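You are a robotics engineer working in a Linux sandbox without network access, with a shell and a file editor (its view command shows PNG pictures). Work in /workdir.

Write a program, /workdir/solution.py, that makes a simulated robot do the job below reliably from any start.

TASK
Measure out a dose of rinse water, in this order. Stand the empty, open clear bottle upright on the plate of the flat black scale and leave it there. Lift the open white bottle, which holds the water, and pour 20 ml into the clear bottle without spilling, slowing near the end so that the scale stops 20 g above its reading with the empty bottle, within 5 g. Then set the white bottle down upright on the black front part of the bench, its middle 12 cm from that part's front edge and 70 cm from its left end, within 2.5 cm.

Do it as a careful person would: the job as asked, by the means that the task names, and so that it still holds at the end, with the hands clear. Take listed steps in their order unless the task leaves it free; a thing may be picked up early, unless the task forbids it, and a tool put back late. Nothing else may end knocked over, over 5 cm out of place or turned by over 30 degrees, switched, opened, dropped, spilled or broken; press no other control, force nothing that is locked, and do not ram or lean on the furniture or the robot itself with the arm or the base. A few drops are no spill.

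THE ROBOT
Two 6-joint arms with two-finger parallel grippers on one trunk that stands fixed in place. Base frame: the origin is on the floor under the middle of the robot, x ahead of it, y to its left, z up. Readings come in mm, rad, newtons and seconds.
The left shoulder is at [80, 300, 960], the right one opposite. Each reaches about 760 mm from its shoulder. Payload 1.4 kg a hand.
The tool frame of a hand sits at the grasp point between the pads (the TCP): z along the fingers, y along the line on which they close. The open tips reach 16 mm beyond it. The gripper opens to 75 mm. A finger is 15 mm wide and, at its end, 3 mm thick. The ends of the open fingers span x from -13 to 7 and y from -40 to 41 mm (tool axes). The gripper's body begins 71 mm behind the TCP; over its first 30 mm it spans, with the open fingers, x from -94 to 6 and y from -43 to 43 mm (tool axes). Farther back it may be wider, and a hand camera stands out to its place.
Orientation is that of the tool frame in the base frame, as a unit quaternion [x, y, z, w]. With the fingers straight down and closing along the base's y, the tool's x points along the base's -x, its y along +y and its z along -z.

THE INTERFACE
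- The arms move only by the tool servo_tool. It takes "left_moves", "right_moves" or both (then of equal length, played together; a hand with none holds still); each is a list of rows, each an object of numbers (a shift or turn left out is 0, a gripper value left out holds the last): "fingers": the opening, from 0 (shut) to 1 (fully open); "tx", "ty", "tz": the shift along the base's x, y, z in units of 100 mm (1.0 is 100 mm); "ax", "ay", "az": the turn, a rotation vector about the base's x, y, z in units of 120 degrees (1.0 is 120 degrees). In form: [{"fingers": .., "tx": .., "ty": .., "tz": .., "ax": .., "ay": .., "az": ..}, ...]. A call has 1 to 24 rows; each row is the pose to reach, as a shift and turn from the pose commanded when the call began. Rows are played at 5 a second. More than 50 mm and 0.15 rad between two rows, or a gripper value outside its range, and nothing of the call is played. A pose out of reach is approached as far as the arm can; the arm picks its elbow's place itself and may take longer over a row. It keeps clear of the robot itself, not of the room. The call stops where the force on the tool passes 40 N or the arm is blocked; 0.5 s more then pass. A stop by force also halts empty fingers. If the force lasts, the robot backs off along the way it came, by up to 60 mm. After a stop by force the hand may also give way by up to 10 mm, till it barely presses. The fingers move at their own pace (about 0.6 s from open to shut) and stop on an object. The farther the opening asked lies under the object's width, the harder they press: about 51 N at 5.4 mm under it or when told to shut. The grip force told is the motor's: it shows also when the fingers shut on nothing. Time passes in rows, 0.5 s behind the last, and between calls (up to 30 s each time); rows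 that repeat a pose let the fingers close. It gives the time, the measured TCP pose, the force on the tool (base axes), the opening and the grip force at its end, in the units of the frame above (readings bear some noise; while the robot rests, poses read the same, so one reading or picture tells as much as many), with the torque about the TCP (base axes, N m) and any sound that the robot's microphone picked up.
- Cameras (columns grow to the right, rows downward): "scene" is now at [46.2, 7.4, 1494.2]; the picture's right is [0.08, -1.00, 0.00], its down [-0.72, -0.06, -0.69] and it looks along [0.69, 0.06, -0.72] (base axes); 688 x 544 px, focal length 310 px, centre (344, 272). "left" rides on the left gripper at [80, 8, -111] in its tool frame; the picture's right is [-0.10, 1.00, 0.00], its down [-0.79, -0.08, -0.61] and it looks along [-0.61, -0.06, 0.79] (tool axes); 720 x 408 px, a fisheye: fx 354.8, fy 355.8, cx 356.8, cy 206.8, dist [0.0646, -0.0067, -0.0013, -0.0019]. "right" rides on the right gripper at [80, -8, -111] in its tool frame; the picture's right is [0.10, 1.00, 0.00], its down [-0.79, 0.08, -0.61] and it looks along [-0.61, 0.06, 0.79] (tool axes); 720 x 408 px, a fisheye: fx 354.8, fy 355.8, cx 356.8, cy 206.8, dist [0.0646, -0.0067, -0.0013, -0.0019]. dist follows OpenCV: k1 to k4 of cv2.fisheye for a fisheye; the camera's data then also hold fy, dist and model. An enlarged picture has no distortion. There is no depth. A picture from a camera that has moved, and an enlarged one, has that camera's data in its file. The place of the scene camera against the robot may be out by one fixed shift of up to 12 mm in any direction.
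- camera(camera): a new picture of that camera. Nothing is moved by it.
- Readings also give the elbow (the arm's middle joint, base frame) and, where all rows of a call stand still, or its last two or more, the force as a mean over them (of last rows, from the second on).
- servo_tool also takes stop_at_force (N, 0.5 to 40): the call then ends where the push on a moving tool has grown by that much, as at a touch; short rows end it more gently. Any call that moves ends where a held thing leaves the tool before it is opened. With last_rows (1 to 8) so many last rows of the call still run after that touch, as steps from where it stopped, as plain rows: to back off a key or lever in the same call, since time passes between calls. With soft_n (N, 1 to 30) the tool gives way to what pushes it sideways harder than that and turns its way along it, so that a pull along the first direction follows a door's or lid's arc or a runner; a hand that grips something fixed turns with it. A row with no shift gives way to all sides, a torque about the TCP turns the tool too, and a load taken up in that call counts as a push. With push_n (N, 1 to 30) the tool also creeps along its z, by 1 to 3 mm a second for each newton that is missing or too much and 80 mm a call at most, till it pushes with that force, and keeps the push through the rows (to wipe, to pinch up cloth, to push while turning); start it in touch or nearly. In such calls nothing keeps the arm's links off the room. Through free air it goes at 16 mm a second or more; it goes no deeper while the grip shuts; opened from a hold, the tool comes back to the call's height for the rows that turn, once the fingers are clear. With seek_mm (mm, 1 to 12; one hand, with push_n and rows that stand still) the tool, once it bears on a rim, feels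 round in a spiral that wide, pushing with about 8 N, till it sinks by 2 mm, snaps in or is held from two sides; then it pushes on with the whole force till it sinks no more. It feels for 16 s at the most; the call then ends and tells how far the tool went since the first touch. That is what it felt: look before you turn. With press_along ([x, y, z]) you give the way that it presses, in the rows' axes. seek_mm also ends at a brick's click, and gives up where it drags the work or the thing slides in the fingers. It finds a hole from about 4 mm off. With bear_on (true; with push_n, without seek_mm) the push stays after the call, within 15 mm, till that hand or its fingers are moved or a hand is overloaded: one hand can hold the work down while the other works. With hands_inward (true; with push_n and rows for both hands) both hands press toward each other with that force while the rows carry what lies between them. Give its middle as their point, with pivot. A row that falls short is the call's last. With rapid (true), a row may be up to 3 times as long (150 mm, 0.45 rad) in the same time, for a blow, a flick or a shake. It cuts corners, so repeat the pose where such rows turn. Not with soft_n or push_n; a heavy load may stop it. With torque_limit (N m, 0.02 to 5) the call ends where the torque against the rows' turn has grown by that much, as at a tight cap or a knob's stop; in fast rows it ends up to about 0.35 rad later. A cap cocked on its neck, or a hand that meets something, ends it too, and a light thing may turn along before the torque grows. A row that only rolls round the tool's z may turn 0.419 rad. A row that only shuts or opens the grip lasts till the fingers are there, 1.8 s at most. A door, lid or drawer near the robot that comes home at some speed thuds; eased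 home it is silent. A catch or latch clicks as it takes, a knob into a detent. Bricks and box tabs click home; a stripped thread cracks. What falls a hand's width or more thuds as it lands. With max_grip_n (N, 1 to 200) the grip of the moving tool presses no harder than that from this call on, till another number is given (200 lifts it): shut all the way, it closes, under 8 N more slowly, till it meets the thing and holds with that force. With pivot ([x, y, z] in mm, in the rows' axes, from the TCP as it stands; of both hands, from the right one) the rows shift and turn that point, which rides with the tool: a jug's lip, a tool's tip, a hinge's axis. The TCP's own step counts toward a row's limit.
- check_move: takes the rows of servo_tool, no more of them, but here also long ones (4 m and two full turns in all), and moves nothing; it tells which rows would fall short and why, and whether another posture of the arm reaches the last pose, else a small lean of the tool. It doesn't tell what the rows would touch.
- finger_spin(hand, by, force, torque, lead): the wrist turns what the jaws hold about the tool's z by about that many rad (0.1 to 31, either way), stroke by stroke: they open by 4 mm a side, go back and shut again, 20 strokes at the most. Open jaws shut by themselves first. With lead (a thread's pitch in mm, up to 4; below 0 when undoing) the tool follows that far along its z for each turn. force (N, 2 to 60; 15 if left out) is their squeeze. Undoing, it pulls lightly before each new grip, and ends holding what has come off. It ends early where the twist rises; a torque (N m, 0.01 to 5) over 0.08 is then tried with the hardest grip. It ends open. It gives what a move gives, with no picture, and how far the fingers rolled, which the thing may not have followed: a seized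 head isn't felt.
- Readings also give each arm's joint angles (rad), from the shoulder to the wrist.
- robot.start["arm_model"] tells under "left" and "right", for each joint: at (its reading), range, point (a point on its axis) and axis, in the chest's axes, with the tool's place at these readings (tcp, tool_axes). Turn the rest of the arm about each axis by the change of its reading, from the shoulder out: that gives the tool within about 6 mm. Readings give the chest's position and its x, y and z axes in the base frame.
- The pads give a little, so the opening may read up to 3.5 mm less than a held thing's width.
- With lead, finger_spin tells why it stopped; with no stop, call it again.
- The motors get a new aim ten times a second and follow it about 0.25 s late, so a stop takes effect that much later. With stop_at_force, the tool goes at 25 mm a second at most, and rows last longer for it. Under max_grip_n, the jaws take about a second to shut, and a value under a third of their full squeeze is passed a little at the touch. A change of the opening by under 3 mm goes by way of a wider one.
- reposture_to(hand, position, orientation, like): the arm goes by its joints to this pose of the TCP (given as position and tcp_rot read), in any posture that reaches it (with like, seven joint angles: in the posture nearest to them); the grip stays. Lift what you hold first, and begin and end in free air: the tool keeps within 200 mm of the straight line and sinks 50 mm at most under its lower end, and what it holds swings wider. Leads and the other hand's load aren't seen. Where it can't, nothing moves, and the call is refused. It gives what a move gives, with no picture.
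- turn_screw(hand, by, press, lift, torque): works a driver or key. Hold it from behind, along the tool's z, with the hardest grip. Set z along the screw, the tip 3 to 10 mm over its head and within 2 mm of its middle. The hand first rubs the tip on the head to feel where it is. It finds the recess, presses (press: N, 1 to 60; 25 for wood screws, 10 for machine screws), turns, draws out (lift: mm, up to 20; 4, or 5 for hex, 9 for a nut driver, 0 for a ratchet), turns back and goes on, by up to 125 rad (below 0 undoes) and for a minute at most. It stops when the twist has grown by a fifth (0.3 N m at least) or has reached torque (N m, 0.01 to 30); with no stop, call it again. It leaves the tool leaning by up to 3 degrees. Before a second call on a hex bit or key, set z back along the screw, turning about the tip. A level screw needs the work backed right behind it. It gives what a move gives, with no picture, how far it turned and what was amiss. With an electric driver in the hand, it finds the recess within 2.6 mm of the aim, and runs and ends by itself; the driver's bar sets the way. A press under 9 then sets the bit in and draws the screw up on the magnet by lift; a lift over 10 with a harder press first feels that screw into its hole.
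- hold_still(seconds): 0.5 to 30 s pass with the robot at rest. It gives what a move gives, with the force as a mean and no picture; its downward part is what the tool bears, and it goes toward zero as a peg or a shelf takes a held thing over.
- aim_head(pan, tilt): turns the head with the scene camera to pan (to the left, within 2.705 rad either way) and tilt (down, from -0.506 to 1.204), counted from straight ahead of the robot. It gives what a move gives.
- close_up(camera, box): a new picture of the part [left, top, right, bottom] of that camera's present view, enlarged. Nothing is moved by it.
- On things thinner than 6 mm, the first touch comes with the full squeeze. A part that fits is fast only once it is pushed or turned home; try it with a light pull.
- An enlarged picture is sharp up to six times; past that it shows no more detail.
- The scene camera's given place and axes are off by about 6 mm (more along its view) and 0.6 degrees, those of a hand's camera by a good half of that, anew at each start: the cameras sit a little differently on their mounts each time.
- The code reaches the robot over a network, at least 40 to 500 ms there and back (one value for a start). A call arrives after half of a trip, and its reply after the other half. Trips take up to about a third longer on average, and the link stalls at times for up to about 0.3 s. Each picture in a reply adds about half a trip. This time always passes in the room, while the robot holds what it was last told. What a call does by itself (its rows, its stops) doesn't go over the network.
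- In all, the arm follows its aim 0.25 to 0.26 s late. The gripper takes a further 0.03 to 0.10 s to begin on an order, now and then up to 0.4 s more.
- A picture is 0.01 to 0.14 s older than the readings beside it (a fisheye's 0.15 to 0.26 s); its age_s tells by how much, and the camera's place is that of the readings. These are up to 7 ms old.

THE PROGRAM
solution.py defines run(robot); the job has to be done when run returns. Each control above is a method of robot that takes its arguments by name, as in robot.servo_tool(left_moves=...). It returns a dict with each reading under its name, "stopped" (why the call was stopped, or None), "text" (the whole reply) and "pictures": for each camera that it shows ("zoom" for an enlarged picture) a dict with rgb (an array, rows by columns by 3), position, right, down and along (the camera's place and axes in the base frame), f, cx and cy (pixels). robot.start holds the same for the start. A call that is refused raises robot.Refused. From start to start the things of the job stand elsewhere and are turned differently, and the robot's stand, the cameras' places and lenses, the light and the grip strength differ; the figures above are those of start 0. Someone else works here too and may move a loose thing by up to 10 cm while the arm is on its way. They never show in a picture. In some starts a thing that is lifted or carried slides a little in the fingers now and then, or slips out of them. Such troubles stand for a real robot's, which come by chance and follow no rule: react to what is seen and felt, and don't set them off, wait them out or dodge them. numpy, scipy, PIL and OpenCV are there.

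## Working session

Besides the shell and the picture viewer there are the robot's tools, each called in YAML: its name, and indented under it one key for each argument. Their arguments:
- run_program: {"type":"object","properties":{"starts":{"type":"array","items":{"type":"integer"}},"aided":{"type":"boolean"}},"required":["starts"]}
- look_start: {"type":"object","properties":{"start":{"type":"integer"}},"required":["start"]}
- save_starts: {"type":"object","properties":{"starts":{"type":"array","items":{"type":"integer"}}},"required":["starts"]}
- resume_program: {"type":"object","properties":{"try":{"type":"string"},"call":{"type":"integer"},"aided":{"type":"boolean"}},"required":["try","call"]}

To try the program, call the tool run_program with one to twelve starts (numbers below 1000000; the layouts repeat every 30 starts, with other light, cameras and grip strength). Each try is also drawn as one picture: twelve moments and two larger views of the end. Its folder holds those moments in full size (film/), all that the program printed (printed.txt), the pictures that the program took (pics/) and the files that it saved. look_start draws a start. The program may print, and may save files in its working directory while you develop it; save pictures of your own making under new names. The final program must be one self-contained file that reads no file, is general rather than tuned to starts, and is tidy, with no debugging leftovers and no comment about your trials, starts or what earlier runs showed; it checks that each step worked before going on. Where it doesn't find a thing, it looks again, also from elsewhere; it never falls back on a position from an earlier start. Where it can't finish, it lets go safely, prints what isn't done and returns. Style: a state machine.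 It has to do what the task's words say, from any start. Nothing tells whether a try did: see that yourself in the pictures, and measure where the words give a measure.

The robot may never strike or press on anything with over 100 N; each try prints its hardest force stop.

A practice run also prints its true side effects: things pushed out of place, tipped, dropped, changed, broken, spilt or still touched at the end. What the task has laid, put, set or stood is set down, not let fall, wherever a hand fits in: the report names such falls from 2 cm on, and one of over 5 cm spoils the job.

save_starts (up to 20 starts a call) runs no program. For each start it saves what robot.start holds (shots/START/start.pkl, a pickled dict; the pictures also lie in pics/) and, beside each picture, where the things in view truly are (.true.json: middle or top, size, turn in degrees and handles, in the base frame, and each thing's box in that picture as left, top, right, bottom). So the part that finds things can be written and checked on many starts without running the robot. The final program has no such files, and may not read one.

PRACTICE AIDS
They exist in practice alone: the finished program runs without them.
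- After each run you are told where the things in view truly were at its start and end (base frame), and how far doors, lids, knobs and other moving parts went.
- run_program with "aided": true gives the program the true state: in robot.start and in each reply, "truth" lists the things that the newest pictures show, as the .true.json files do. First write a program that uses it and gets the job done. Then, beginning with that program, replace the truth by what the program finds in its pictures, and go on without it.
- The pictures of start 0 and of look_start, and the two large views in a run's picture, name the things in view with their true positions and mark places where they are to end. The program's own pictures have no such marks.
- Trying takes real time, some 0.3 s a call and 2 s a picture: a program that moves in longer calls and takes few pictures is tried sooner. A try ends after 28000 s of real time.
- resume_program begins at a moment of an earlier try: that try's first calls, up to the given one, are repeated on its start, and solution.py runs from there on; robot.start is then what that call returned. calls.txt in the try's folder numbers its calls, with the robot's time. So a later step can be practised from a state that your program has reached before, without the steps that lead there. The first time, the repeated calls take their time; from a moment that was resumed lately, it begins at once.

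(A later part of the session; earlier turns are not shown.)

```bash
cd /workdir && cat src/d_things.py src/e_job.py
```

```text
# ---------------------------------------------------------------- the things of the job

class Scale:
    """The scale, known by its display."""

    def __init__(self, link):
        self.link = link
        self.centre, self.yaw = None, 0.0

    def find(self, picture):
        if all(self.read_near(centre) is None for centre, _ in find_displays(picture, (550, 0), (280, 420), 1.0)):
            raise Setback("the scale is not to be seen")

    def spot(self):
        """The place on the plate for the clear bottle, a little toward the right arm."""
        return self.centre + 75 * heading(self.yaw) - 24 * heading(self.yaw + 90)

    def read_near(self, place):
        """The grams on a display near a place, which is then taken for the scale's, or None."""
        picture = self.link.close_up("scene", place, 70)
        for centre, yaw in find_displays(picture, place, (55, 70), 0.5):
            grams = read_display(picture, centre, yaw)
            if grams is not None:
                self.centre, self.yaw = centre, yaw
                return grams
        return None

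    def read(self):
        for _ in range(3):
            grams = self.read_near(self.centre)
            if grams is not None:
                return grams
        raise Setback("the scale's display cannot be read")

    def read_at_rest(self):
        """The mean of three readings in a row that agree."""
        readings = []
        for _ in range(10):
            self.link.wait(0.5)
            readings = [*readings[-2:], self.read()]
            if len(readings) == 3 and np.ptp(readings) <= 2:
                return float(np.mean(readings))
        raise Setback("the scale does not come to rest")


class Bottle:
    """A bottle together with the arm that handles it."""

    LOOKS = ((160, 55, 10), (110, 25, 5), (62, 0, 0))  # mm short of the grip, mm higher, degrees steeper

    def __init__(self, link, name, shape, side, grip_height, pitch, short, squeeze, weight):
        self.link, self.name, self.shape, self.arm = link, name, shape, link.arms[side]
        self.grip_height, self.pitch, self.short = grip_height, pitch, short
        self.squeeze, self.weight = squeeze, weight
        self.foot = None  # where it stands, or stood last, by the head's camera
        self.offset = np.zeros(3)  # from there to where it stands by its arm's readings
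        self.held = False
        self.foot_in_hand = self.axes_at_grip = self.pitch_at_grip = None
        self.slid = 0.0  # degrees that it has turned in the fingers

    def look_for(self, middle, spread, other=None):
        """Its foot as the head's camera sees it, up to about twice the spread from a place, or None."""
        box = np.array([(x, y, z) for x in (-2, 2) for y in (-2, 2) for z in (0, 1)])
        picture = self.link.close_up("scene", middle + box * (spread, spread, self.shape.height), 45)
        if other is not None:
            other.hide_in(picture, 4)
        freedoms = [*across_floor(picture, middle, spread, 1.2 * spread), slide(15 * unit(middle - picture.origin))]
        foot, _, quality = self.shape.fit(picture, middle, UP, freedoms, 4, 1)
        needed = self.shape.sure * np.interp(spread, (25, 85), (0.8, 1))  # a narrow search meets fewer chance matches
        return picture.on_level(picture.project(foot), middle[2]) if quality > needed else None

    def scout(self, middle, spread, other=None):
        """Search with the hand's camera from above, and let the head's look closely where that has found it."""
        azimuth = bearing(middle - self.arm.base)
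        reach = max(np.linalg.norm((middle - self.arm.base)[:2]) - 220, 270)
        self.arm.travel((self.arm.base + reach * heading(azimuth)) * [1, 1, 0] + 1020 * UP, hand_axes(azimuth, 72))
        picture = self.link.look(self.arm.side)
        hide_gripper(picture, *self.arm.pose())
        if other is not None:
            other.hide_in(picture, 25)
        freedoms = [*across_floor(picture, middle, spread, spread), slide(8 * UP), *leaning(picture, 2, picture.origin)]
        foot, _, quality = self.shape.fit(picture, middle, UP, freedoms, 5, 1.5)
        self.arm.park()
        if quality < self.shape.sure:
            return None
        return self.look_for(picture.on_level(picture.project(foot), middle[2]), 25, other)

    def hide_in(self, picture, margin):
        picture.hide(self.foot + np.outer((10, self.shape.height - 30), UP), self.shape.radius + margin)

    def confirm(self):
        """Check with the head's camera that it still stands where it stood."""
        foot = self.look_for(self.foot, 12)
        if foot is None:
            raise Setback(f"the {self.name} is no longer where it was")
        self.foot = foot

    def sight(self, spread):
        """Find it with the hand's camera. As it stands upright, it also tells how the hand truly leans."""
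        picture = self.link.look(self.arm.side)
        place, axes = self.arm.pose()
        hide_gripper(picture, place, axes)
        expected = self.foot + self.offset
        freedoms = [*across_floor(picture, expected, spread, spread), slide(min(spread / 2, 8) * UP),
                    *leaning(picture, min(spread / 5, 4), place - 80 * axes[:, 2])]
        foot, up, quality = self.shape.fit(picture, expected, UP, freedoms, 3, 0.5, self.shape.reversed_worth)
        if quality < 0.6:
            raise Setback(f"the {self.arm.side} hand does not see the {self.name} where it should be")
        upright = turn(np.cross(up, UP))
        self.arm.correct(upright)
        self.offset = place + upright @ (foot - place) - self.foot

    def grip_pose(self, short, higher=0, steeper=0):
        """A pose on the way to the grip, pitched more where the wrist cannot bend far enough."""
        foot = self.foot + self.offset
        azimuth = bearing(foot - self.arm.base)
        place = foot + (self.grip_height + higher) * UP - short * heading(azimuth)
        for more in range(0, 22, 2):
            axes = hand_axes(azimuth, self.pitch + steeper + more)
            if self.arm.reaches(place, axes):
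                return place, axes
        raise Setback(f"the {self.name} is out of reach")

    def advance(self, short):
        """Go on toward the grip without working the wrist, whose play would throw the fingers sideways."""
        place, axes = self.arm.pose()
        foot = self.foot + self.offset
        azimuth = bearing(foot - self.arm.base)
        axes = turn(UP * np.radians(azimuth - bearing(place - self.arm.base))) @ axes
        self.arm.move(foot + self.grip_height * UP - short * heading(azimuth), axes, speed=50)

    def off_centre(self):
        """Look again, and tell how far it stands aside of the fingers' way."""
        before = self.offset
        self.sight(8)
        if np.linalg.norm(self.offset - before) > 15:
            raise Setback(f"the {self.name} has moved")
        place = self.arm.pose()[0]
        return abs((self.foot + self.offset - place) @ heading(bearing(place - self.arm.base) + 90))

    def approach(self):
        """Bring the open fingers round it, looking again and again on the way."""
        arm = self.arm
        arm.travel(*self.grip_pose(*self.LOOKS[0]))
        place, axes = arm.pose()
        arm.slip -= axes.T @ find_fingers(self.link.look(arm.side), place, axes)
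        self.confirm()
        self.sight(20)
        for look in self.LOOKS[1:]:
            arm.move(*self.grip_pose(*look), speed=80)
            self.off_centre()
        for _ in range(4):
            self.advance(28)
            if self.off_centre() < 2:
                break
        self.advance(self.short)

    def pick_up(self):
        self.approach()
        self.held = True
        self.arm.grip(0.0, max_grip_n=self.squeeze)
        place, axes = self.arm.pose()
        foot = self.foot + self.offset
        foot -= axes[:, 1] * (axes[:, 1] @ (foot + self.grip_height * UP - place))
        self.foot_in_hand, self.axes_at_grip = axes.T @ (foot - place), axes
        self.pitch_at_grip, self.slid = -np.degrees(np.arcsin(axes[2, 2])), 0.0
        self.arm.weight_at = self.in_hand(60)
        self.check_hold()
        self.arm.follow([(place + height * UP, axes) for height in range(4)], weight=self.weight)
        self.arm.move(place + 50 * UP, axes, speed=60)
        self.check_hold()

    def in_hand(self, height):
        """A point on its axis, in tool axes."""
        return self.foot_in_hand + height * self.axes_at_grip.T @ UP

    def turn_in_hand(self, angle):
        """Take note that it has turned by an angle about the line on which the fingers close."""
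        rotation = turn([0, angle, 0])
        self.foot_in_hand, self.axes_at_grip = rotation @ self.foot_in_hand, self.axes_at_grip @ rotation.T
        self.slid += abs(np.degrees(angle))

    def in_fingers(self):
        return -7 < self.arm.reading("gripper_width") - 2 * self.shape.radius < 2

    def check_hold(self):
        if not self.in_fingers():
            raise Setback(f"the {self.name} is not in the fingers")

    def upright(self, azimuth):
        """The tool axes that hold it upright with the fingers pointing along an azimuth."""
        return turn(UP * np.radians(azimuth - bearing(self.axes_at_grip[:, 2]))) @ self.axes_at_grip

    def landing_pose(self, spot, azimuth):
        axes = self.upright(azimuth)
        return spot + self.offset - axes @ self.foot_in_hand, axes

    def carry_over(self, spot, azimuth):
        """Carry it over a spot, high enough to clear it even after sliding in the fingers."""
        place, axes = self.landing_pose(spot, azimuth)
        self.arm.settle(place + 36 * UP, axes, within=4, speed=100)
        self.check_hold()

    def set_down(self, spot, azimuth):
        """Set it down from over a spot, let go and draw the fingers back."""
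        self.arm.touch_down(*self.landing_pose(spot, azimuth))
        place, axes = self.arm.pose()
        self.foot, self.offset = spot, place + axes @ self.foot_in_hand - spot
        self.let_go()
        self.arm.move(place - 50 * heading(azimuth) + 25 * UP, turn(0.1 * heading(azimuth + 90)) @ axes, speed=50)

    def let_go(self):
        self.arm.grip(1.0)
        self.held, self.arm.weight = False, 0.0

    def put_back(self):
        """Stand it where it was picked up, or just open the fingers if it is no longer in them."""
        if self.in_fingers():
            azimuth = bearing(self.axes_at_grip[:, 2])
            self.carry_over(self.foot, azimuth)
            self.set_down(self.foot, azimuth)
        else:
            self.let_go()


class Spout:
    """The white bottle's lip, led over the clear bottle's mouth while the left hand's camera watches both.

    The large joints move only in jerks, so they stop while the lip is still high, and the wrist alone does the rest."""

    AXIS = 38  # the azimuth that the bottle is tilted about
    TOWARD, ASIDE = heading(AXIS + 90), heading(AXIS)
    LIP_RADIUS = 11.0
    VIEWS = (-35, -57)  # the azimuths that the left hand looks along
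    POISED, POURING = 68.0, 78.0  # the tilts at which the wrist takes over, and near which the water comes
    # The lip's way: for each tilt, how many mm it is past the mouth's middle, aside of it and over it.
    # A trickle clings to the neck and falls behind the lip while a stream shoots ahead, so the way ends low.
    WAY = np.array([(0, -120, -40, 30), (30, -70, -25, 35), (55, -32, 0, 24), (POISED, -5, 0, 20),
                    (72, -2, 0, 13), (74, 0.5, 0, 10), (POURING, 0.5, 0, 7.5)])

    def __init__(self, link, clear, white):
        self.link, self.clear, self.white = link, clear, white
        self.view = self.VIEWS[0]
        self.target = None  # the clear bottle's mouth by the right arm's readings
        self.tilt, self.raised = 0.0, 0.0

    def watch(self, view):
        """Bring the left hand's camera level with the clear bottle's mouth and find the bottle from there."""
        clear, self.view = self.clear, view
        mouth = clear.foot + clear.offset + clear.shape.height * UP
        pose = mouth - 145 * heading(view) - 15 * UP, hand_axes(view, 41)
        if np.linalg.norm(clear.arm.pose()[0] - pose[0]) > 200:
            clear.arm.travel(*pose)
        else:
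            clear.arm.move(*pose)
        clear.sight(14)

    def lip_goal(self, tilt):
        past, aside, over = (np.interp(tilt, self.WAY[:, 0], column) for column in self.WAY.T[1:])
        return self.target + past * self.TOWARD + aside * self.ASIDE + (over + self.raised) * UP

    def pose(self, tilt, farther=0.0):
        """The right hand's pose for a tilt.

        The hand also goes round the bottle, as far as its reach allows, to keep its lower finger off the clear one."""
        white, lean = self.white, turn(-np.radians(tilt) * self.ASIDE)
        reach = (self.target - white.arm.base)[:2]
        last = self.AXIS + white.pitch_at_grip + np.interp(np.linalg.norm(reach), (630, 670), (9, 4)) + farther
        axes = lean @ white.upright(np.interp(tilt, (0, 30, 55, 67), (bearing(reach) - 6, self.AXIS + 3, last - 8, last)))
        mouth = self.lip_goal(tilt) - self.LIP_RADIUS * lean @ self.TOWARD
        return mouth - axes @ white.in_hand(white.shape.height), axes

    def mouth(self, q):
        """The white mouth's middle and axis at the right arm's joint angles q."""
        place, axes, _ = self.white.arm.forward(q)
        return place + axes @ self.white.in_hand(self.white.shape.height), axes @ self.white.axes_at_grip.T @ UP

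    def lip(self, q):
        """The white mouth's lowest point."""
        middle, up = self.mouth(q)
        return middle + self.LIP_RADIUS * unit(up[2] * up - UP)

    def tilt_at(self, q):
        return float(np.degrees(np.arccos(np.clip(self.mouth(q)[1][2], -1, 1))))

    def by_wrist(self, q, tilt, slack=0.0):
        """The joint angles for a tilt that differ from q only in the wrist.

        Its roll sets the tilt. Its pitch and its yaw turn only if the lip's height or length is off by more than the slack."""
        lip = self.lip(q)
        place, _, jacobian = self.white.arm.forward(q)
        shifts = jacobian[:3] + np.cross(jacobian[3:].T, lip - place).T
        effects = np.array([UP @ shifts, self.TOWARD @ shifts, -np.degrees(self.ASIDE @ jacobian[3:])])[:, 3:]
        miss = self.lip_goal(tilt) - lip
        wanted = np.array([UP @ miss, self.TOWARD @ miss, tilt - self.tilt_at(q)])
        left_by_roll = wanted - effects[:, 2] * wanted[2] / effects[2, 2]
        worked = np.append(np.abs(left_by_roll[:2]) >= slack, True)
        turns = np.zeros(6)
        turns[3:][worked] = np.linalg.solve(effects[np.ix_(worked, worked)], wanted[worked])
        return q + turns

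    def astray(self):
        """How far aside of the mouth's middle the lip will be when it pours, which the wrist cannot put right."""
        q = self.by_wrist(self.white.arm.joints(), max(self.tilt, self.POURING))
        return abs((self.lip(q) - self.target) @ self.ASIDE)

    def bring(self):
        """Bring the white mouth, half tilted, into the left camera's view, and find where it truly is."""
        self.target = self.clear.foot + self.white.offset + self.clear.shape.height * UP
        self.white.arm.move(*self.pose(0), speed=100)
        self.white.check_hold()
        self.tilt_to(55)
        self.target = self.target - self.measure(10)

    def lead(self, poses, tilt):
        """Take the bottle through poses that end at a tilt."""
        self.tilt = tilt
        try:
            self.white.arm.follow(poses)
        except Setback:
            self.tilt = self.tilt_at(self.white.arm.joints())
            raise
        self.white.check_hold()

    def tilt_to(self, tilt):
        """Lead the lip along its way with the whole arm."""
        rows = int(abs(tilt - self.tilt) / 3) + 2
        self.lead([self.pose(t) for t in np.linspace(self.tilt, tilt, rows + 1)[1:]], tilt)

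    def turn_joints(self, goal, tilt, degrees_a_row):
        arm = self.white.arm
        rows = int(abs(tilt - self.tilt) / degrees_a_row) + 2
        self.lead([arm.forward(q)[:2] for q in np.linspace(arm.joints(), goal, rows + 1)[1:]], tilt)

    def poise(self):
        """Bring the large joints to where the pour needs them, with the wrist turned back so that the lip is high."""
        arm = self.white.arm
        for _ in range(6):
            near = np.linalg.norm(self.lip(arm.joints()) - self.lip_goal(self.POISED)) < 13
            if self.tilt == self.POISED and near and self.astray() < 1.2:
                break
            pouring, miss = arm.inverse(*self.pose(self.POURING, self.white.slid), arm.READY)
            if miss > 1:
                raise Setback("the clear bottle's mouth is out of the right arm's reach")
            self.turn_joints(self.by_wrist(pouring, self.POISED), self.POISED, 1.2)

    def creep_to(self, tilt, degrees_a_row=0.5):
        """Tilt with the wrist alone."""
        self.turn_joints(self.by_wrist(self.white.arm.joints(), tilt, 1.3), tilt, degrees_a_row)

    def creep_by(self, degrees):
        self.creep_to(self.tilt_at(self.white.arm.joints()) + degrees)

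    def cut(self):
        """Stop the flow, with the lip still over the mouth for the last drops."""
        self.creep_to(max(self.tilt - 5, self.POISED), 6)

    def lift(self):
        """Bring the lip up to where the whole arm may move."""
        if self.tilt > self.POISED:
            self.creep_to(self.POISED, 2)

    def draw_back(self):
        """Right the bottle. The joints' play lets the lip slip forward then, so it is also drawn away."""
        self.lift()
        self.target = self.target - 5 * self.TOWARD + 3 * UP
        self.tilt_to(0)

    def glance(self, spread):
        """What one picture tells of the white mouth's true place: the directions it can judge, and the error in them."""
        clear = self.clear
        foot = clear.foot + clear.offset
        mouth = foot + clear.shape.height * UP
        middle, up = self.mouth(self.white.arm.joints())
        expected = mouth + middle - self.target
        picture = self.link.close_up("left", [mouth - 20 * UP, expected], 22 + 1.5 * spread)
        ray = unit(expected - picture.origin)
        side = unit(np.cross(UP, ray))
        found, _, quality = clear.shape.fit(picture, foot, UP, [slide(1.5 * side), slide(1.5 * UP)], 1.0, 0.3)
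        if quality < 0.25:
            raise Setback("the clear bottle's mouth is not where it was")
        freedoms = [*(slide(spread * a) for a in np.eye(3)), *(swing(picture, a, 3, expected) for a in (side, unit(np.cross(side, up))))]
        ring, _, quality = WHITE_MOUTH.fit(picture, expected, up, freedoms, 1.5, 0.3)
        if quality < WHITE_MOUTH.sure:
            raise Setback("the white bottle's mouth is not to be seen")
        judged = np.eye(3) - np.outer(ray, ray)
        return judged, judged @ (ring - expected - (found - foot))

    def measure(self, spread):
        """The error in the white mouth's place, from both views in turn until a view shows the same as before."""
        glances = [self.glance(spread)]
        for _ in range(6):
            self.watch(sum(self.VIEWS) - self.view)
            glances = [*glances[-2:], self.glance(spread)]
            judged, errors = zip(*glances)
            if len(errors) == 3 and np.linalg.norm(errors[2] - errors[0]) < 1.5:
                return np.linalg.solve(sum(judged) + 0.002 * np.eye(3), sum(errors))
        raise Setback("the white bottle's mouth does not keep still")

    def correct(self, error):
        """Aim anew. Where the mouth has swung back toward the hand, the bottle has turned in the fingers."""
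        axes = self.white.arm.pose()[1]
        swung = np.cross(axes[:, 1], axes @ self.white.in_hand(self.white.shape.height))
        if error @ unit(swung) < -2:
            angle = error @ swung / (swung @ swung)
            self.white.turn_in_hand(angle)
            error = error - angle * swung
        self.target = self.target - error
        if self.white.slid > 12:
            raise Setback("the white bottle has turned too far in the fingers")

    def track(self):
        """Follow a slow drift of the lip from one view. False where it has jumped or strayed aside."""
        error = self.glance(5)[1]
        if np.linalg.norm(error) > 2.0:
            return False
        self.target = self.target - error
        return self.astray() < 3.0


# ---------------------------------------------------------------- the job

class State(Enum):
    SURVEY = auto()
    FETCH_CLEAR = auto()
    PLACE_CLEAR = auto()
    TARE = auto()
    FETCH_WHITE = auto()
    BRING = auto()
    AIM = auto()
    POUR = auto()
    WEIGH = auto()
    PLACE_WHITE = auto()
    RECOVER = auto()
    DONE = auto()


class Job:
    """The state machine: each state is the method of its name, and returns the next state."""

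    MAX_SETBACKS = 20
    HEAD_POSES = ((0.0, 0.9), (0.2, 0.75), (-0.2, 0.75), (0.0, 1.05))
    LOADED = 15  # grams from which something stands on the plate
    DRY_TILT, LAST_TILT = 74.0, 92.0  # degrees at which no water runs yet, and beyond which none is tried for
    GRAMS_A_DEGREE = 12.0
    FLOW_SECONDS = 5.0  # at a fixed tilt the flow dies down within about this time

    def __init__(self, robot):
        self.link = Link(robot)
        self.scale = Scale(self.link)
        self.clear = Bottle(self.link, "clear bottle", CLEAR_BOTTLE, "left", grip_height=110, pitch=35, short=0, squeeze=20, weight=0.37)
        self.white = Bottle(self.link, "white bottle", WHITE_BOTTLE, "right", grip_height=76, pitch=18, short=4, squeeze=45, weight=2.85)
        self.spout = Spout(self.link, self.clear, self.white)
        self.goal = self.empty = None
        self.poured, self.dosed = 0.0, False
        self.first_tilt = self.DRY_TILT
        self.setbacks = 0

    def run(self):
        state = State.SURVEY
        while state is not State.DONE:
            try:
                state = getattr(self, state.name.lower())()
            except (Setback, Failure) as problem:
                print(f"{state.name}: {problem}")
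                self.setbacks += 1
                if isinstance(problem, Failure) or self.setbacks > self.MAX_SETBACKS:
                    return self.give_up()
                state = State.RECOVER
        print(f"Poured {self.poured:.0f} g; the white bottle stands {self.off_goal():.0f} mm from its goal.")
        if abs(self.poured - DOSE) > DOSE_TOLERANCE:
            print("Not done: the dose is not within its tolerance.")

    def off_goal(self):
        return np.linalg.norm(self.white.foot - self.goal)

    def survey(self):
        """Look at everything with the hands out of the way, and decide what is left to do."""
        for arm in self.link.arms.values():
            arm.park()
        for turns_left, (pan, tilt) in zip(range(len(self.HEAD_POSES))[::-1], self.HEAD_POSES):
            self.link.call("aim_head", pan=pan, tilt=tilt)
            try:
                loaded = self.find_things()
                break
            except Setback:
                if not turns_left:
                    raise
        if not loaded or np.linalg.norm(self.clear.foot - self.scale.spot()) > 45:
            return State.FETCH_CLEAR
        if not self.dosed:
            return State.TARE
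        self.poured = self.scale.read_at_rest() - self.empty
        if self.off_goal() > 12:
            self.check_progress("the white bottle stands off its goal")
            return State.FETCH_WHITE
        return State.DONE

    def check_progress(self, problem):
        print(problem)
        self.setbacks += 1
        if self.setbacks > self.MAX_SETBACKS:
            raise Failure(problem)

    def find_things(self):
        """Find the goal, the scale and both bottles; tell whether the clear one is on the plate."""
        picture = self.link.look("scene")
        self.goal = find_goal(picture)
        if self.goal is None:
            raise Setback("the bench's edges are not to be seen")
        self.scale.find(picture)
        loaded = self.scale.read() >= self.LOADED
        beside = self.scale.spot() * [1, 1, 0] + BENCH_Z * UP
        right, left = [beside + (0, y, 0) for y in (-180, -330)], [beside + (0, y, 0) for y in (210, 360)]
        # The two outlines are much alike, so the bottle that is found first is hidden from the other's search.
        if loaded:
            self.search(self.clear, [self.scale.spot()], 35)
            self.search(self.white, right, 85, self.clear)
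        else:
            self.search(self.white, right, 85)
            self.search(self.clear, left, 85, self.white)
        return loaded

    def search(self, bottle, middles, spread, other=None):
        for look in (bottle.look_for, bottle.scout):
            for middle in middles:
                foot = look(middle, spread, other)
                if foot is not None:
                    bottle.foot = foot
                    return
        raise Setback(f"the {bottle.name} is not to be seen")

    def fetch_clear(self):
        self.clear.pick_up()
        return State.PLACE_CLEAR

    def place_clear(self):
        for _ in range(3):
            self.scale.read()
            spot = self.scale.spot()
            self.clear.carry_over(spot, Spout.VIEWS[0])
            self.scale.read()
            if np.linalg.norm(self.scale.spot() - spot) < 10:
                self.clear.set_down(spot, Spout.VIEWS[0])
                return State.TARE
        raise Setback("the scale does not stay in its place")

    def tare(self):
        """Check that the clear bottle stands on the plate, and note the reading with it empty."""
        self.spout.watch(Spout.VIEWS[0])
        grams = self.scale.read_at_rest()
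        if grams < self.LOADED:
            raise Setback("the clear bottle does not weigh on the scale")
        if self.empty is None:
            self.empty = grams
        return State.FETCH_WHITE

    def fetch_white(self):
        self.white.pick_up()
        return State.PLACE_WHITE if self.dosed else State.BRING

    def bring(self):
        """Bring the white bottle to the side of the clear one, with the left hand's camera watching."""
        self.clear.confirm()
        self.spout.watch(self.spout.view)
        self.spout.bring()
        self.first_tilt = self.DRY_TILT
        return State.AIM

    def aim(self):
        """Poise it, tilted as far as no water runs, with its lip over the clear bottle's mouth."""
        for _ in range(5):
            self.spout.poise()
            self.spout.correct(self.spout.measure(6))
            if self.spout.astray() < 1.8:
                return State.POUR
        raise Setback("the white bottle's lip does not settle over the clear bottle's mouth")

    def pour(self):
        try:
            for tilt in (self.DRY_TILT - 2, self.first_tilt):
                self.spout.creep_to(tilt)
                if not self.spout.track():
                    return State.WEIGH
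            self.dose()
        finally:
            self.first_tilt = max(self.first_tilt, self.spout.tilt - 2)
            self.spout.cut()
        return State.WEIGH

    def dose(self):
        """Tilt on in small steps, smaller near the end, each only when the flow would die down short of the dose."""
        spout, history = self.spout, []
        stepped = self.link.readings["clock"]
        while True:
            self.poured = self.scale.read() - self.empty
            now = self.link.readings["clock"]
            history = [*(h for h in history[:-1] if h[0] > now - 3.5), *history[-1:], (now, self.poured)]
            rate = max(0.0, np.polyfit(*np.transpose(history), 1)[0]) if len(history) > 1 else 0.0
            if self.poured + 0.8 * rate >= DOSE:
                return
            missing = DOSE + 2 - self.poured - rate * self.FLOW_SECONDS
            if missing < 1 or (self.poured > 2 and now - stepped < 2.5):
                self.link.wait(0.5)
                continue
            if spout.tilt >= self.LAST_TILT:
                raise Failure("the scale shows too little water, however far the bottle is tilted")
            spout.creep_by(np.clip(missing / 2 / self.GRAMS_A_DEGREE, 0.15, 0.35))
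            stepped = self.link.readings["clock"]
            if rate < 0.7 and not spout.track():
                return

    def weigh(self):
        """Let the scale come to rest, and either pour on or right the bottle."""
        at_cut, self.poured = self.poured, self.scale.read_at_rest() - self.empty
        if self.poured < DOSE - 2.5:
            self.check_progress("the pour was cut short")
            if at_cut > self.poured + 5:  # the bottles have touched
                self.spout.raised += 2
            self.spout.lift()
            return State.AIM
        self.dosed = True
        self.spout.draw_back()
        return State.PLACE_WHITE

    def place_white(self):
        azimuth = bearing(self.goal - self.white.arm.base)
        self.white.carry_over(self.goal, azimuth)
        self.white.set_down(self.goal, azimuth)
        return State.SURVEY

    def recover(self):
        """Right the white bottle and empty both hands."""
        if self.spout.tilt > 0 and self.white.in_fingers():
            self.spout.draw_back()
        self.spout.tilt = 0.0
        for bottle in (self.white, self.clear):
            if bottle.held:
                bottle.put_back()
        return State.SURVEY

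    def give_up(self):
        try:
            self.recover()
            for arm in self.link.arms.values():
                arm.park()
        except Setback as problem:
            print(f"The hands could not be cleared: {problem}")
        steps = ["stand the clear bottle on the scale"] * (self.empty is None) + ["pour the dose"] * (not self.dosed)
        print("Not done:", ", ".join([*steps, "set the white bottle down at its goal"]))


def run(robot):
    Job(robot).run()
```

```bash
cd /workdir && cat src/a_base.py src/c_robot.py && cat dev/x_log.py
```

```text
"""Measure out a dose of rinse water on a scale.

The left hand stands the clear bottle on the scale and then watches its mouth. The right hand
pours from the white bottle while the head's camera reads the display, and sets that bottle down
at its goal. Things are found by fitting their outlines to the edges in the pictures.
"""

from enum import Enum, auto

import cv2
import numpy as np
from scipy.spatial.transform import Rotation

UP = np.array([0.0, 0.0, 1.0])

# Sizes of the things of the job, in mm.
BENCH_Z = 760.0
PLATE_Z = 778.0
BENCH_LENGTH = 1200.0
BLACK_DEPTHS = (274.0, 260.0)  # of the front part: at its left end, and at its right end up to the mat
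DISPLAY_SIZE = (24.4, 60.5)

# What the task asks for.
DOSE, DOSE_TOLERANCE = 20.0, 5.0
GOAL_FROM_FRONT = 120.0
GOAL_FROM_LEFT = 700.0


class Setback(Exception):
    """A step did not work, but it may after tidying up and looking again."""


class Failure(Exception):
    """A step did not work, and trying again would do harm."""


# ---------------------------------------------------------------- geometry

def unit(v):
    return v / np.linalg.norm(v, axis=-1, keepdims=True)


def turn(vector):
    """The rotation matrix of a rotation vector."""
    return Rotation.from_rotvec(vector).as_matrix()


def turn_between(start, end):
    """The rotation vector that takes one orientation to another."""
    return Rotation.from_matrix(end @ start.T).as_rotvec()


def heading(degrees):
    a = np.radians(degrees)
    return np.array([np.cos(a), np.sin(a), 0.0])


def bearing(vector):
    return float(np.degrees(np.arctan2(vector[1], vector[0])))


def hand_axes(azimuth, pitch):
    """Tool axes for fingers that point along an azimuth, pitched down, and close level."""
    p = np.radians(pitch)
    z = heading(azimuth) * np.cos(p) - UP * np.sin(p)
    y = heading(azimuth + 90)
    return np.column_stack([np.cross(y, z), y, z])


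class Picture:
    """A picture with its camera."""

    def __init__(self, data):
        self.rgb = np.asarray(data["rgb"])
        self.height, self.width = self.rgb.shape[:2]
        self.origin = np.array(data["position"], float)
        rows = np.array([data["right"], data["down"], data["along"]], float)
        self.axes = Rotation.from_matrix(rows).as_matrix()
        self.focal = np.array([data["f"], data.get("fy", data["f"])], float)
        self.centre = np.array([data["cx"], data["cy"]], float) - 0.5
        self.fisheye = data["dist"] if data.get("model") == "fisheye" else None
        self.seen = np.ones((self.height, self.width), np.float32)

    def project(self, points):
        local = (np.asarray(points, float) - self.origin) @ self.axes.T
        if self.fisheye is None:
            return self.centre + self.focal * local[..., :2] / np.maximum(local[..., 2:], 1.0)
        off = np.maximum(np.linalg.norm(local[..., :2], axis=-1, keepdims=True), 1e-9)
        angle = np.arctan2(off, local[..., 2:])
        bent = angle * (1 + sum(k * angle ** (2 * i + 2) for i, k in enumerate(self.fisheye)))
        return self.centre + self.focal * local[..., :2] / off * bent

    def on_level(self, pixels, z):
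        """Where the rays through pixels meet the level plane at height z."""
        flat = (np.asarray(pixels, float) - self.centre) / self.focal
        rays = np.concatenate([flat, np.ones_like(flat[..., :1])], axis=-1) @ self.axes
        return self.origin + rays * (z - self.origin[2]) / rays[..., 2:]

    def contains(self, pixels, margin=0):
        return np.all((pixels >= margin) & (pixels <= np.array([self.width, self.height]) - 1 - margin), axis=-1)

    def hide(self, corners, margin):
        """Leave what lies within a polygon, and so many mm round it, out of all fitting."""
        border = np.linspace(corners, np.roll(corners, -1, axis=0), 6, axis=1).reshape(-1, 3)
        polygon = np.clip(self.project(border), -8000, 8000).astype(np.int32)
        cv2.fillPoly(self.seen, [polygon], 0)
        cv2.polylines(self.seen, [polygon], True, 0, max(1, int(2 * margin * self.pixels_per_mm(border))))

    def pixels_per_mm(self, points):
        return self.focal[0] / np.linalg.norm(points - self.origin, axis=-1).mean()

    def grey(self):
        return cv2.cvtColor(self.rgb, cv2.COLOR_RGB2GRAY).astype(np.float32)


def sample(image, pixels):
    """The image's values at an array of (column, row) places."""
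    flat = np.asarray(pixels, np.float32).reshape(-1, 2)
    count = len(flat)
    flat = np.concatenate([flat, np.zeros((-count % 1024, 2), np.float32)]).reshape(-1, 1024, 2)
    values = cv2.remap(image, flat, None, cv2.INTER_LINEAR, borderMode=cv2.BORDER_REPLICATE)
    return values.reshape(-1, *image.shape[2:])[:count].reshape(*np.shape(pixels)[:-1], *image.shape[2:])


# ---------------------------------------------------------------- the robot

def eased(seconds):
    """The share of a move that is done after each of its rows, for a gentle start and end."""
    rows = int(5 * seconds) + 1
    t = np.arange(1, rows + 1) / rows
    return t - 0.6 * np.sin(2 * np.pi * t) / (2 * np.pi)


class Link:
    """The robot's controls, with the newest readings and the cameras' present views."""

    def __init__(self, robot):
        self.robot = robot
        self.readings = dict(robot.start)
        self.lenses = {name: Picture(data) for name, data in robot.start["pictures"].items()}
        self.arms = {side: Arm(self, side) for side in ("left", "right")}
        self.mounts = {}
        for side, arm in self.arms.items():
            place, axes = arm.pose()
            lens = self.lenses[side]
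            self.mounts[side] = (axes.T @ (lens.origin - place), lens.axes @ axes)

    def call(self, control, **arguments):
        try:
            reply = getattr(self.robot, control)(**arguments)
        except self.robot.Refused as refusal:
            raise Setback(f"{control} was refused: {refusal}") from refusal
        self.readings.update(reply)
        return reply

    def wait(self, seconds):
        self.call("hold_still", seconds=seconds)

    def look(self, camera):
        self.lenses[camera] = self.picture(camera, self.call("camera", camera=camera)["pictures"][camera])
        return self.lenses[camera]

    def picture(self, camera, data):
        picture = Picture(data)
        if camera in self.arms:
            self.arms[camera].true_up(picture)
        return picture

    def close_up(self, camera, points, margin):
        """An enlarged picture that takes in the points and a margin of so many mm round them."""
        lens = self.lenses[camera]
        if camera in self.arms:
            place, axes = self.arms[camera].pose()
            offset, mounted = self.mounts[camera]
            lens.origin, lens.axes = place + axes @ offset, mounted @ axes.T
        points = np.atleast_2d(points)
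        pixels = lens.project(points)
        pad = margin * lens.focal[0] / np.linalg.norm(points - lens.origin, axis=1).min()
        full = np.array([lens.width, lens.height])
        size = np.minimum(np.ptp(pixels, axis=0) + 2 * pad, full)
        low = np.clip((pixels.min(axis=0) + pixels.max(axis=0) - size) / 2, 0, full - size)
        box = [int(v) for v in (*low, *(low + size))]
        return self.picture(camera, self.call("close_up", camera=camera, box=box)["pictures"]["zoom"])


class Arm:
    """One arm. Its soft joints are sent ahead of their goal by their sag and their friction."""

    STIFFNESS = np.array([80.0, 70.0, 75.0, 10.0, 10.0, 10.0]) * 1000  # N mm per rad
    FRICTION = np.array([0.0035, 0.004, 0.0055, 0.0075, 0.0045, 0.0045])  # rad, with no torque on the joint
    FRICTION_PER_REACH = np.array([0.0, 0.016, 0.004, 0.0, 0.0, 0.0]) / 1000  # rad per mm
    FRICTION_PER_SAG = np.array([0.0, 0.08, 0.03, 0.0, 0.05, 0.05])
    READY = np.array([0.0, 0.3, 1.9, 0.0, 1.57, 0.0])  # the posture that all poses are reached from
    MAX_ROWS = 24

    def __init__(self, link, side):
        self.link, self.side = link, side
        model = link.readings["arm_model"][side]
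        chest = np.array(link.readings["chest position"])
        self.used = [i for i, axis in enumerate(model["axis"]) if np.any(axis)]
        self.points = np.array(model["point"])[self.used] + chest
        self.joint_axes = unit(np.array(model["axis"])[self.used])
        self.zero = np.array(model["at"])[self.used]
        self.limits = np.array(model["range"])[self.used]
        self.tcp = np.array(model["tcp"]) + chest
        self.tool = Rotation.from_matrix(np.array(model["tool_axes"]).T).as_matrix()
        self.skew = np.eye(3)  # how the hand is truly turned against its readings, in its own axes
        self.slip = np.zeros(3)  # how its camera truly lies against the given place, in the same axes
        self.base = self.points[0]
        self.aim = self.joints()
        self.bias = np.zeros(6)
        self.weight, self.weight_at = 0.0, np.zeros(3)

    def reading(self, name):
        return self.link.readings[f"{self.side}_{name}"]

    def forward(self, q):
        """The tool's place and axes at joint angles q, and its Jacobian."""
        axes, shift, points, spins = np.eye(3), np.zeros(3), [], []
        turns = Rotation.from_rotvec(self.joint_axes * (q - self.zero)[:, None]).as_matrix()
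        for point, axis, rotation in zip(self.points, self.joint_axes, turns):
            points.append(axes @ point + shift)
            spins.append(axes @ axis)
            shift = shift + axes @ (point - rotation @ point)
            axes = axes @ rotation
        place = axes @ self.tcp + shift
        jacobian = np.vstack([np.cross(spins, place - np.array(points)).T, np.array(spins).T])
        return place, axes @ self.tool @ self.skew, jacobian

    def inverse(self, place, axes, q):
        """The joint angles near q that come nearest to a pose, and by how many mm they miss it."""
        scale = np.array([1, 1, 1, 200, 200, 200.0])
        low, high = self.limits[:, 0] + 0.04, self.limits[:, 1] - 0.04
        low[2] = 0.42
        for _ in range(40):
            at, turned, jacobian = self.forward(q)
            miss = np.concatenate([place - at, turn_between(turned, axes)]) * scale
            if np.linalg.norm(miss) < 0.02:
                break
            jacobian = jacobian * scale[:, None]
            step = np.linalg.solve(jacobian.T @ jacobian + 25 * np.eye(6), jacobian.T @ miss)
            q = np.clip(q + step / max(1.0, np.abs(step).max() / 0.3), low, high)
        return q, np.linalg.norm(miss)

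    def reaches(self, place, axes):
        return self.inverse(place, axes, self.READY)[1] < 1.0

    def joints(self):
        """The joint angles, sharpened by the finer reading of the tool's place."""
        q = np.array(self.reading("joint angles"))[self.used]
        place, _, jacobian = self.forward(q)
        return q + np.linalg.pinv(jacobian[:3], rcond=0.1) @ (self.reading("position") - place)

    def pose(self):
        return self.forward(self.joints())[:2]

    def correct(self, rotation):
        """Take note that the hand is truly turned so much from where it was believed to be."""
        axes = self.pose()[1]
        self.skew = Rotation.from_matrix(self.skew @ axes.T @ rotation @ axes).as_matrix()

    def true_up(self, picture):
        """Put a picture of this hand's camera where that camera truly is."""
        place, axes = self.pose()
        rotation = axes @ self.skew @ axes.T
        picture.origin = place + rotation @ (picture.origin - place) + axes @ self.slip
        picture.axes = picture.axes @ rotation.T

    def give(self, q, weight):
        """How far the joints sag under a held weight, and half the width of their friction band."""
        place, axes, jacobian = self.forward(q)
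        force = weight * UP
        sag = jacobian.T @ np.concatenate([force, np.cross(axes @ self.weight_at, force)]) / self.STIFFNESS
        reach = np.linalg.norm((place - self.base)[:2])
        return sag, self.FRICTION + self.FRICTION_PER_REACH * reach + self.FRICTION_PER_SAG * np.abs(sag)

    def follow(self, poses, weight=None):
        """Take the tool through poses, one a row, while the held weight changes to the given one."""
        weights = np.linspace(self.weight, self.weight if weight is None else weight, len(poses) + 1)[1:]
        first = before = q = self.joints()
        sag, band = self.give(q, self.weight)
        play = np.clip(self.aim - q - sag - self.bias, -band, band)
        aims = []
        for (place, axes), held in zip(poses, weights):
            goal, miss = self.inverse(place, axes, q)
            if miss > 15:
                raise Setback(f"the {self.side} arm cannot reach {np.round(place)}")
            sag, band = self.give(goal, held)
            play = np.clip(play + 4 * (goal - q), -band, band)
            aims.append(goal + sag + self.bias + play)
            before, q = (q, goal) if np.abs(goal - q).max() > 1e-4 else (before, goal)
        self.send(aims)
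        self.weight = weights[-1]
        self.learn(first, np.sign(q - before))

    def send(self, aims, fingers=None, **options):
        """Send joint aims as rows of servo_tool, split up where a row would be too long."""
        steps, last = [], self.aim
        for aim in aims:
            (a, a_axes, _), (b, b_axes, _) = self.forward(last), self.forward(aim)
            parts = int(max(np.linalg.norm(b - a) / 46, np.linalg.norm(turn_between(a_axes, b_axes)) / 0.14)) + 1
            steps += list(np.linspace(last, aim, parts + 1)[1:])
            last = aim
        for start in range(0, len(steps), self.MAX_ROWS):
            origin, origin_axes, _ = self.forward(self.aim)
            batch, rows = steps[start:start + self.MAX_ROWS], []
            for aim in batch:
                place, axes, _ = self.forward(aim)
                values = [*(place - origin) / 100, *turn_between(origin_axes, axes) / np.radians(120)]
                row = dict(zip(("tx", "ty", "tz", "ax", "ay", "az"), map(float, values)))
                rows.append(row if fingers is None else {**row, "fingers": fingers})
            reply = self.link.call("servo_tool", **{f"{self.side}_moves": rows}, **options)
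            self.aim = batch[-1]
            if reply["stopped"]:
                self.aim, self.bias = self.joints(), np.zeros(6)
                raise Setback(f"the {self.side} arm was stopped: {reply['stopped']}")

    def learn(self, first, way):
        """Shift the friction band so that it fits where the joints have come to rest."""
        q = self.joints()
        sag, band = self.give(q, self.weight)
        lead = self.aim - q - sag
        ran = (q - first) * way > 0.008
        self.bias = np.where(ran, self.bias / 2 + (lead - way * band) / 4, self.bias)
        self.bias = np.clip(self.bias, lead - band, lead + band)

    def move(self, place, axes, speed=120.0):
        """Go straight to a pose at so many mm a second."""
        start, start_axes = self.pose()
        rotation = turn_between(start_axes, axes)
        shares = eased(max(np.linalg.norm(place - start) / speed, np.linalg.norm(rotation) / 0.5))
        self.follow([(start + s * (place - start), turn(s * rotation) @ start_axes) for s in shares])

    def settle(self, place, axes, within, speed=120.0):
        """Go straight to a pose and correct until the readings are within so many mm of it."""
        for _ in range(4):
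            self.move(place, axes, speed)
            if np.linalg.norm(self.pose()[0] - place) <= within:
                break

    def travel(self, place, axes):
        """Go to a pose through free air, turning all joints evenly."""
        start = self.joints()
        way = self.inverse(place, axes, self.READY)[0] - start
        self.follow([self.forward(start + s * way)[:2] for s in eased(np.abs(way).max() / 0.5)])

    def touch_down(self, place, axes):
        """Lower the held thing round the place where it should land, until the tool stays behind its aim."""
        lags, bias = [], self.bias
        for height in range(26, -31, -4):
            self.follow([(place + height * UP, axes)] * 2)
            self.bias = bias
            lags.append(self.pose()[0][2] - place[2] - height)
            if lags[-1] - min(lags[-3:]) > 5.5:
                return self.follow([(self.pose()[0], axes)] * 2, weight=0.0)
        raise Setback(f"the {self.side} hand found nothing to set its load on")

    def park(self):
        """Draw the hand straight back and up, and swing it aside, where it hides nothing from the head."""
        azimuth = 70 if self.side == "left" else -70
        parked = (self.base + 290 * heading(azimuth)) * [1, 1, 0] + 1000 * UP
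        place, axes = self.pose()
        if np.linalg.norm(place - parked) < 30:
            return
        facing = bearing(axes[:, 1]) - 90
        back = np.clip(np.linalg.norm((place - self.base)[:2]) - 330, 0, 90)
        if back > 5:
            self.move(place - back * heading(facing) + back / 2 * UP, axes, speed=80)
        self.move(self.pose()[0] * [1, 1, 0] + 1000 * UP, hand_axes(facing, 35), speed=150)
        self.travel(parked, hand_axes(azimuth, 35))

    def grip(self, fingers, **options):
        """Work the fingers while the arm stands still."""
        self.send([self.aim] * 5, fingers=fingers, **options)


# ---- dev: logging only, the truth is printed but never steers
import pickle, time, sys, traceback
np.set_printoptions(precision=1,suppress=True,linewidth=200)
NAMES={'left':'clear spray bottle','right':'alcohol refill bottle'}
class Logged:
    def __init__(s,robot):
        s.r=robot; s.start=robot.start; s.Refused=robot.Refused; s.T={}; s.tag=''; s.n=0; s.clock=0; s.note('start',{},robot.start,0)
    def note(s,name,k,r,dt):
        for t in r.get('truth',[]):
            o=s.T.get(t['name']); s.T[t['name']]=t
            if o and 'centre' in t and np.linalg.norm(np.array(o['centre'])-t['centre'])>8 and not any(b.held and NAMES[b.arm.side]==t['name'] for b in (JOB[0].clear,JOB[0].white)) and 'bottle' in t['name']+' ' or o and t['name']=='parcel scale' and np.linalg.norm(np.array(o['centre'])-t['centre'])>5:
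                print('   ## TRUE MOVE',t['name'],o['centre'],t['centre'],t.get('tilt'))
        s.clock=r.get('clock',s.clock)
        d={a:v for a,v in r.items() if a not in('pictures','text','truth')}
        d['truth']={t['name']:t for t in r.get('truth',[]) if 'bottle' in t['name'] or 'scale' in t['name'] or 'bench' in t['name']}
        d['pics']={c:{**p,'rgb':cv2.imencode('.png',np.ascontiguousarray(p['rgb'][:,:,::-1]),[cv2.IMWRITE_PNG_COMPRESSION,1])[1].tobytes()} for c,p in r.get('pictures',{}).items()}
        f=sys._getframe(); st=[]
        while f:
            if f.f_code.co_name not in('f','note','call','close_up','look','send','follow'): st.append(f.f_code.co_name)
            if f.f_code.co_name=='run': break
            f=f.f_back
        arms={h:dict(skew=a.skew,slip=a.slip,bias=a.bias,aim=a.aim) for h,a in JOB[0].link.arms.items()} if JOB else {}
        with open('log.pkl','ab') as f: pickle.dump(dict(name=name,args=k,reply=d,dt=dt,tag=st[0],stack=st,arms=arms),f)
        odd=[(a,v) for a,v in r.items() if a not in s.start and v!='' and not any(w in a for w in('joints allow','mean force','truth','text'))]
        if r.get('stopped') or odd: print('   !!',s.n,name,r.get('stopped'),odd)
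        s.n+=1
    def __getattr__(s,name):
        def f(**k):
            t=time.time(); r=getattr(s.r,name)(**k); s.note(name,k,r,time.time()-t); return r
        return f
JOB=[]; LOG=[]
def say(*a): print(f'{LOG[0].clock:6.1f} #{LOG[0].n-1:3d}',*a)
def tfoot(side):
    t=LOG[0].T.get(NAMES[side]); return np.array([*t['centre'][:2],t['foot_top_z'][0]]) if t else np.full(3,np.nan)
def ttilt(side): return LOG[0].T.get(NAMES[side],{}).get('tilt')
def after(cls,name,show):
    old=getattr(cls,name)
    def f(s,*a,**k):
        r=old(s,*a,**k)
        try: show(s,r,*a,**k)
        except Exception as e: print('show',name,repr(e))
        return r
    setattr(cls,name,f)
Q=[]
after(Shape,'fit',lambda s,r,*a:Q.append(round(r[2],2)))
def q():
    r=list(Q); Q.clear(); return r
def skew(a): return np.degrees(Rotation.from_matrix(a.skew).as_rotvec())
def truelip():
    t=LOG[0].T.get(NAMES['right']); J=JOB[0]
    if not t: return ''
    u=J.white.arm.pose()[1]@J.white.axes_at_grip.T@UP; hz=unit(u*[1,1,0]); tl=np.radians(t['tilt'])
    lip=np.array(t['centre'])+75*(hz*np.sin(tl)+UP*np.cos(tl))+11*(hz*np.cos(tl)-UP*np.sin(tl))-tfoot('left')-180*UP
    return f"tilt {J.spout.tilt:.1f} read {np.degrees(np.arccos(u[2])):.1f} true {t['tilt']} lip {np.array([lip@heading(128),lip@heading(38),lip[2]])}"
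after(Bottle,'look_for',lambda s,r,m,sp,o=None:say('  look_for',s.name,sp,q(),None if r is None else r-tfoot(s.arm.side)))
after(Bottle,'sight',lambda s,r,sp:say('  sight',s.name,sp,q(),'arm-true',s.foot+s.offset-tfoot(s.arm.side),'skew',skew(s.arm),'slip',s.arm.slip,'tilt',ttilt(s.arm.side)))
after(Bottle,'off_centre',lambda s,r:say('    off centre %.1f'%r))
after(Bottle,'approach',lambda s,r:say('  approached; true foot',tfoot(s.arm.side),ttilt(s.arm.side),'was',s.was))
after(Bottle,'confirm',lambda s,r:setattr(s,'was',tfoot(s.arm.side)))
after(Bottle,'pick_up',lambda s,r:say('  picked',s.name,s.arm.reading('gripper_width'),s.arm.reading('grasp_force')))
after(Bottle,'set_down',lambda s,r,*a:say('  set',s.name,'offset',s.offset))
after(Scale,'read',lambda s,r:say('  grams',r,truelip() if JOB[0].spout.tilt>0 else ''))
def lipmiss(s):
    m=s.lip(s.white.arm.joints())-s.target; return np.array([m@s.TOWARD,m@s.ASIDE,m[2]])
_creep=Spout.creep_to
def creep(s,t,*a):
    q0=s.white.arm.joints(); a0=s.white.arm.aim; _creep(s,t,*a)
    say('  creep %.2f read %.2f'%(t,s.tilt_at(s.white.arm.joints())),'lip',lipmiss(s),'astray %.1f'%s.astray(),'daim',np.round(1000*(s.white.arm.aim-a0)).astype(int),'dq',np.round(1000*(s.white.arm.joints()-q0)).astype(int))
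Spout.creep_to=creep
after(Spout,'turn_joints',lambda s,r,g,t,d:d==1.2 and say('  poise lip',lipmiss(s),'astray %.1f'%s.astray(),'elbow %.0f'%np.degrees(s.white.arm.joints()[2]),'miss',np.round(1000*(s.white.arm.joints()-g)).astype(int)))
after(Spout,'correct',lambda s,r,e:say('  correct',np.array([e@heading(128),e@heading(38),e[2]]),'slid %.1f'%s.white.slid,'lip',lipmiss(s),'astray %.1f'%s.astray(),truelip()))
after(Spout,'glance',lambda s,r,sp:say('  glance',q(),'err',np.array([r[1]@heading(128),r[1]@heading(38),r[1][2]]),truelip()))
after(Job,'find_things',lambda s,r:say('  goal err',s.goal-(np.array(LOG[0].T['repair bench']['top'])+[-330,-100,0]) if LOG[0].T else s.goal,'display',s.scale.centre,s.scale.yaw))
def _td(self,place,axes,old=Arm.touch_down):
    fol=self.follow; lags=[]
    def f(poses,**k): fol(poses,**k); lags.append(self.pose()[0][2]-poses[-1][0][2])
    self.follow=f
    try: old(self,place,axes)
    finally: del self.follow; say('  lags',np.array(lags),'landed at %.1f'%(self.pose()[0][2]-place[2]))
    if LOG[0].T: self.link.look(self.side); say('  before opening',tfoot(self.side),ttilt(self.side))
Arm.touch_down=_td
def _state(name):
    old=getattr(Job,name)
    def f(s):
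        say(name.upper(),f'[{time.time()-T0[0]:.0f} s]')
        try: return old(s)
        except Setback: say('  qualities',q()); raise
    setattr(Job,name,f)
T0=[0]
for _s in State:
    if _s is not State.DONE: _state(_s.name.lower())
def run(robot):
    T0[0]=time.time(); JOB.clear(); LOG[:]=[Logged(robot)]
    try:
        JOB.append(Job(LOG[0])); JOB[0].run(); say('END',f'[{time.time()-T0[0]:.0f} s]')
    except Exception: print(traceback.format_exc())
```

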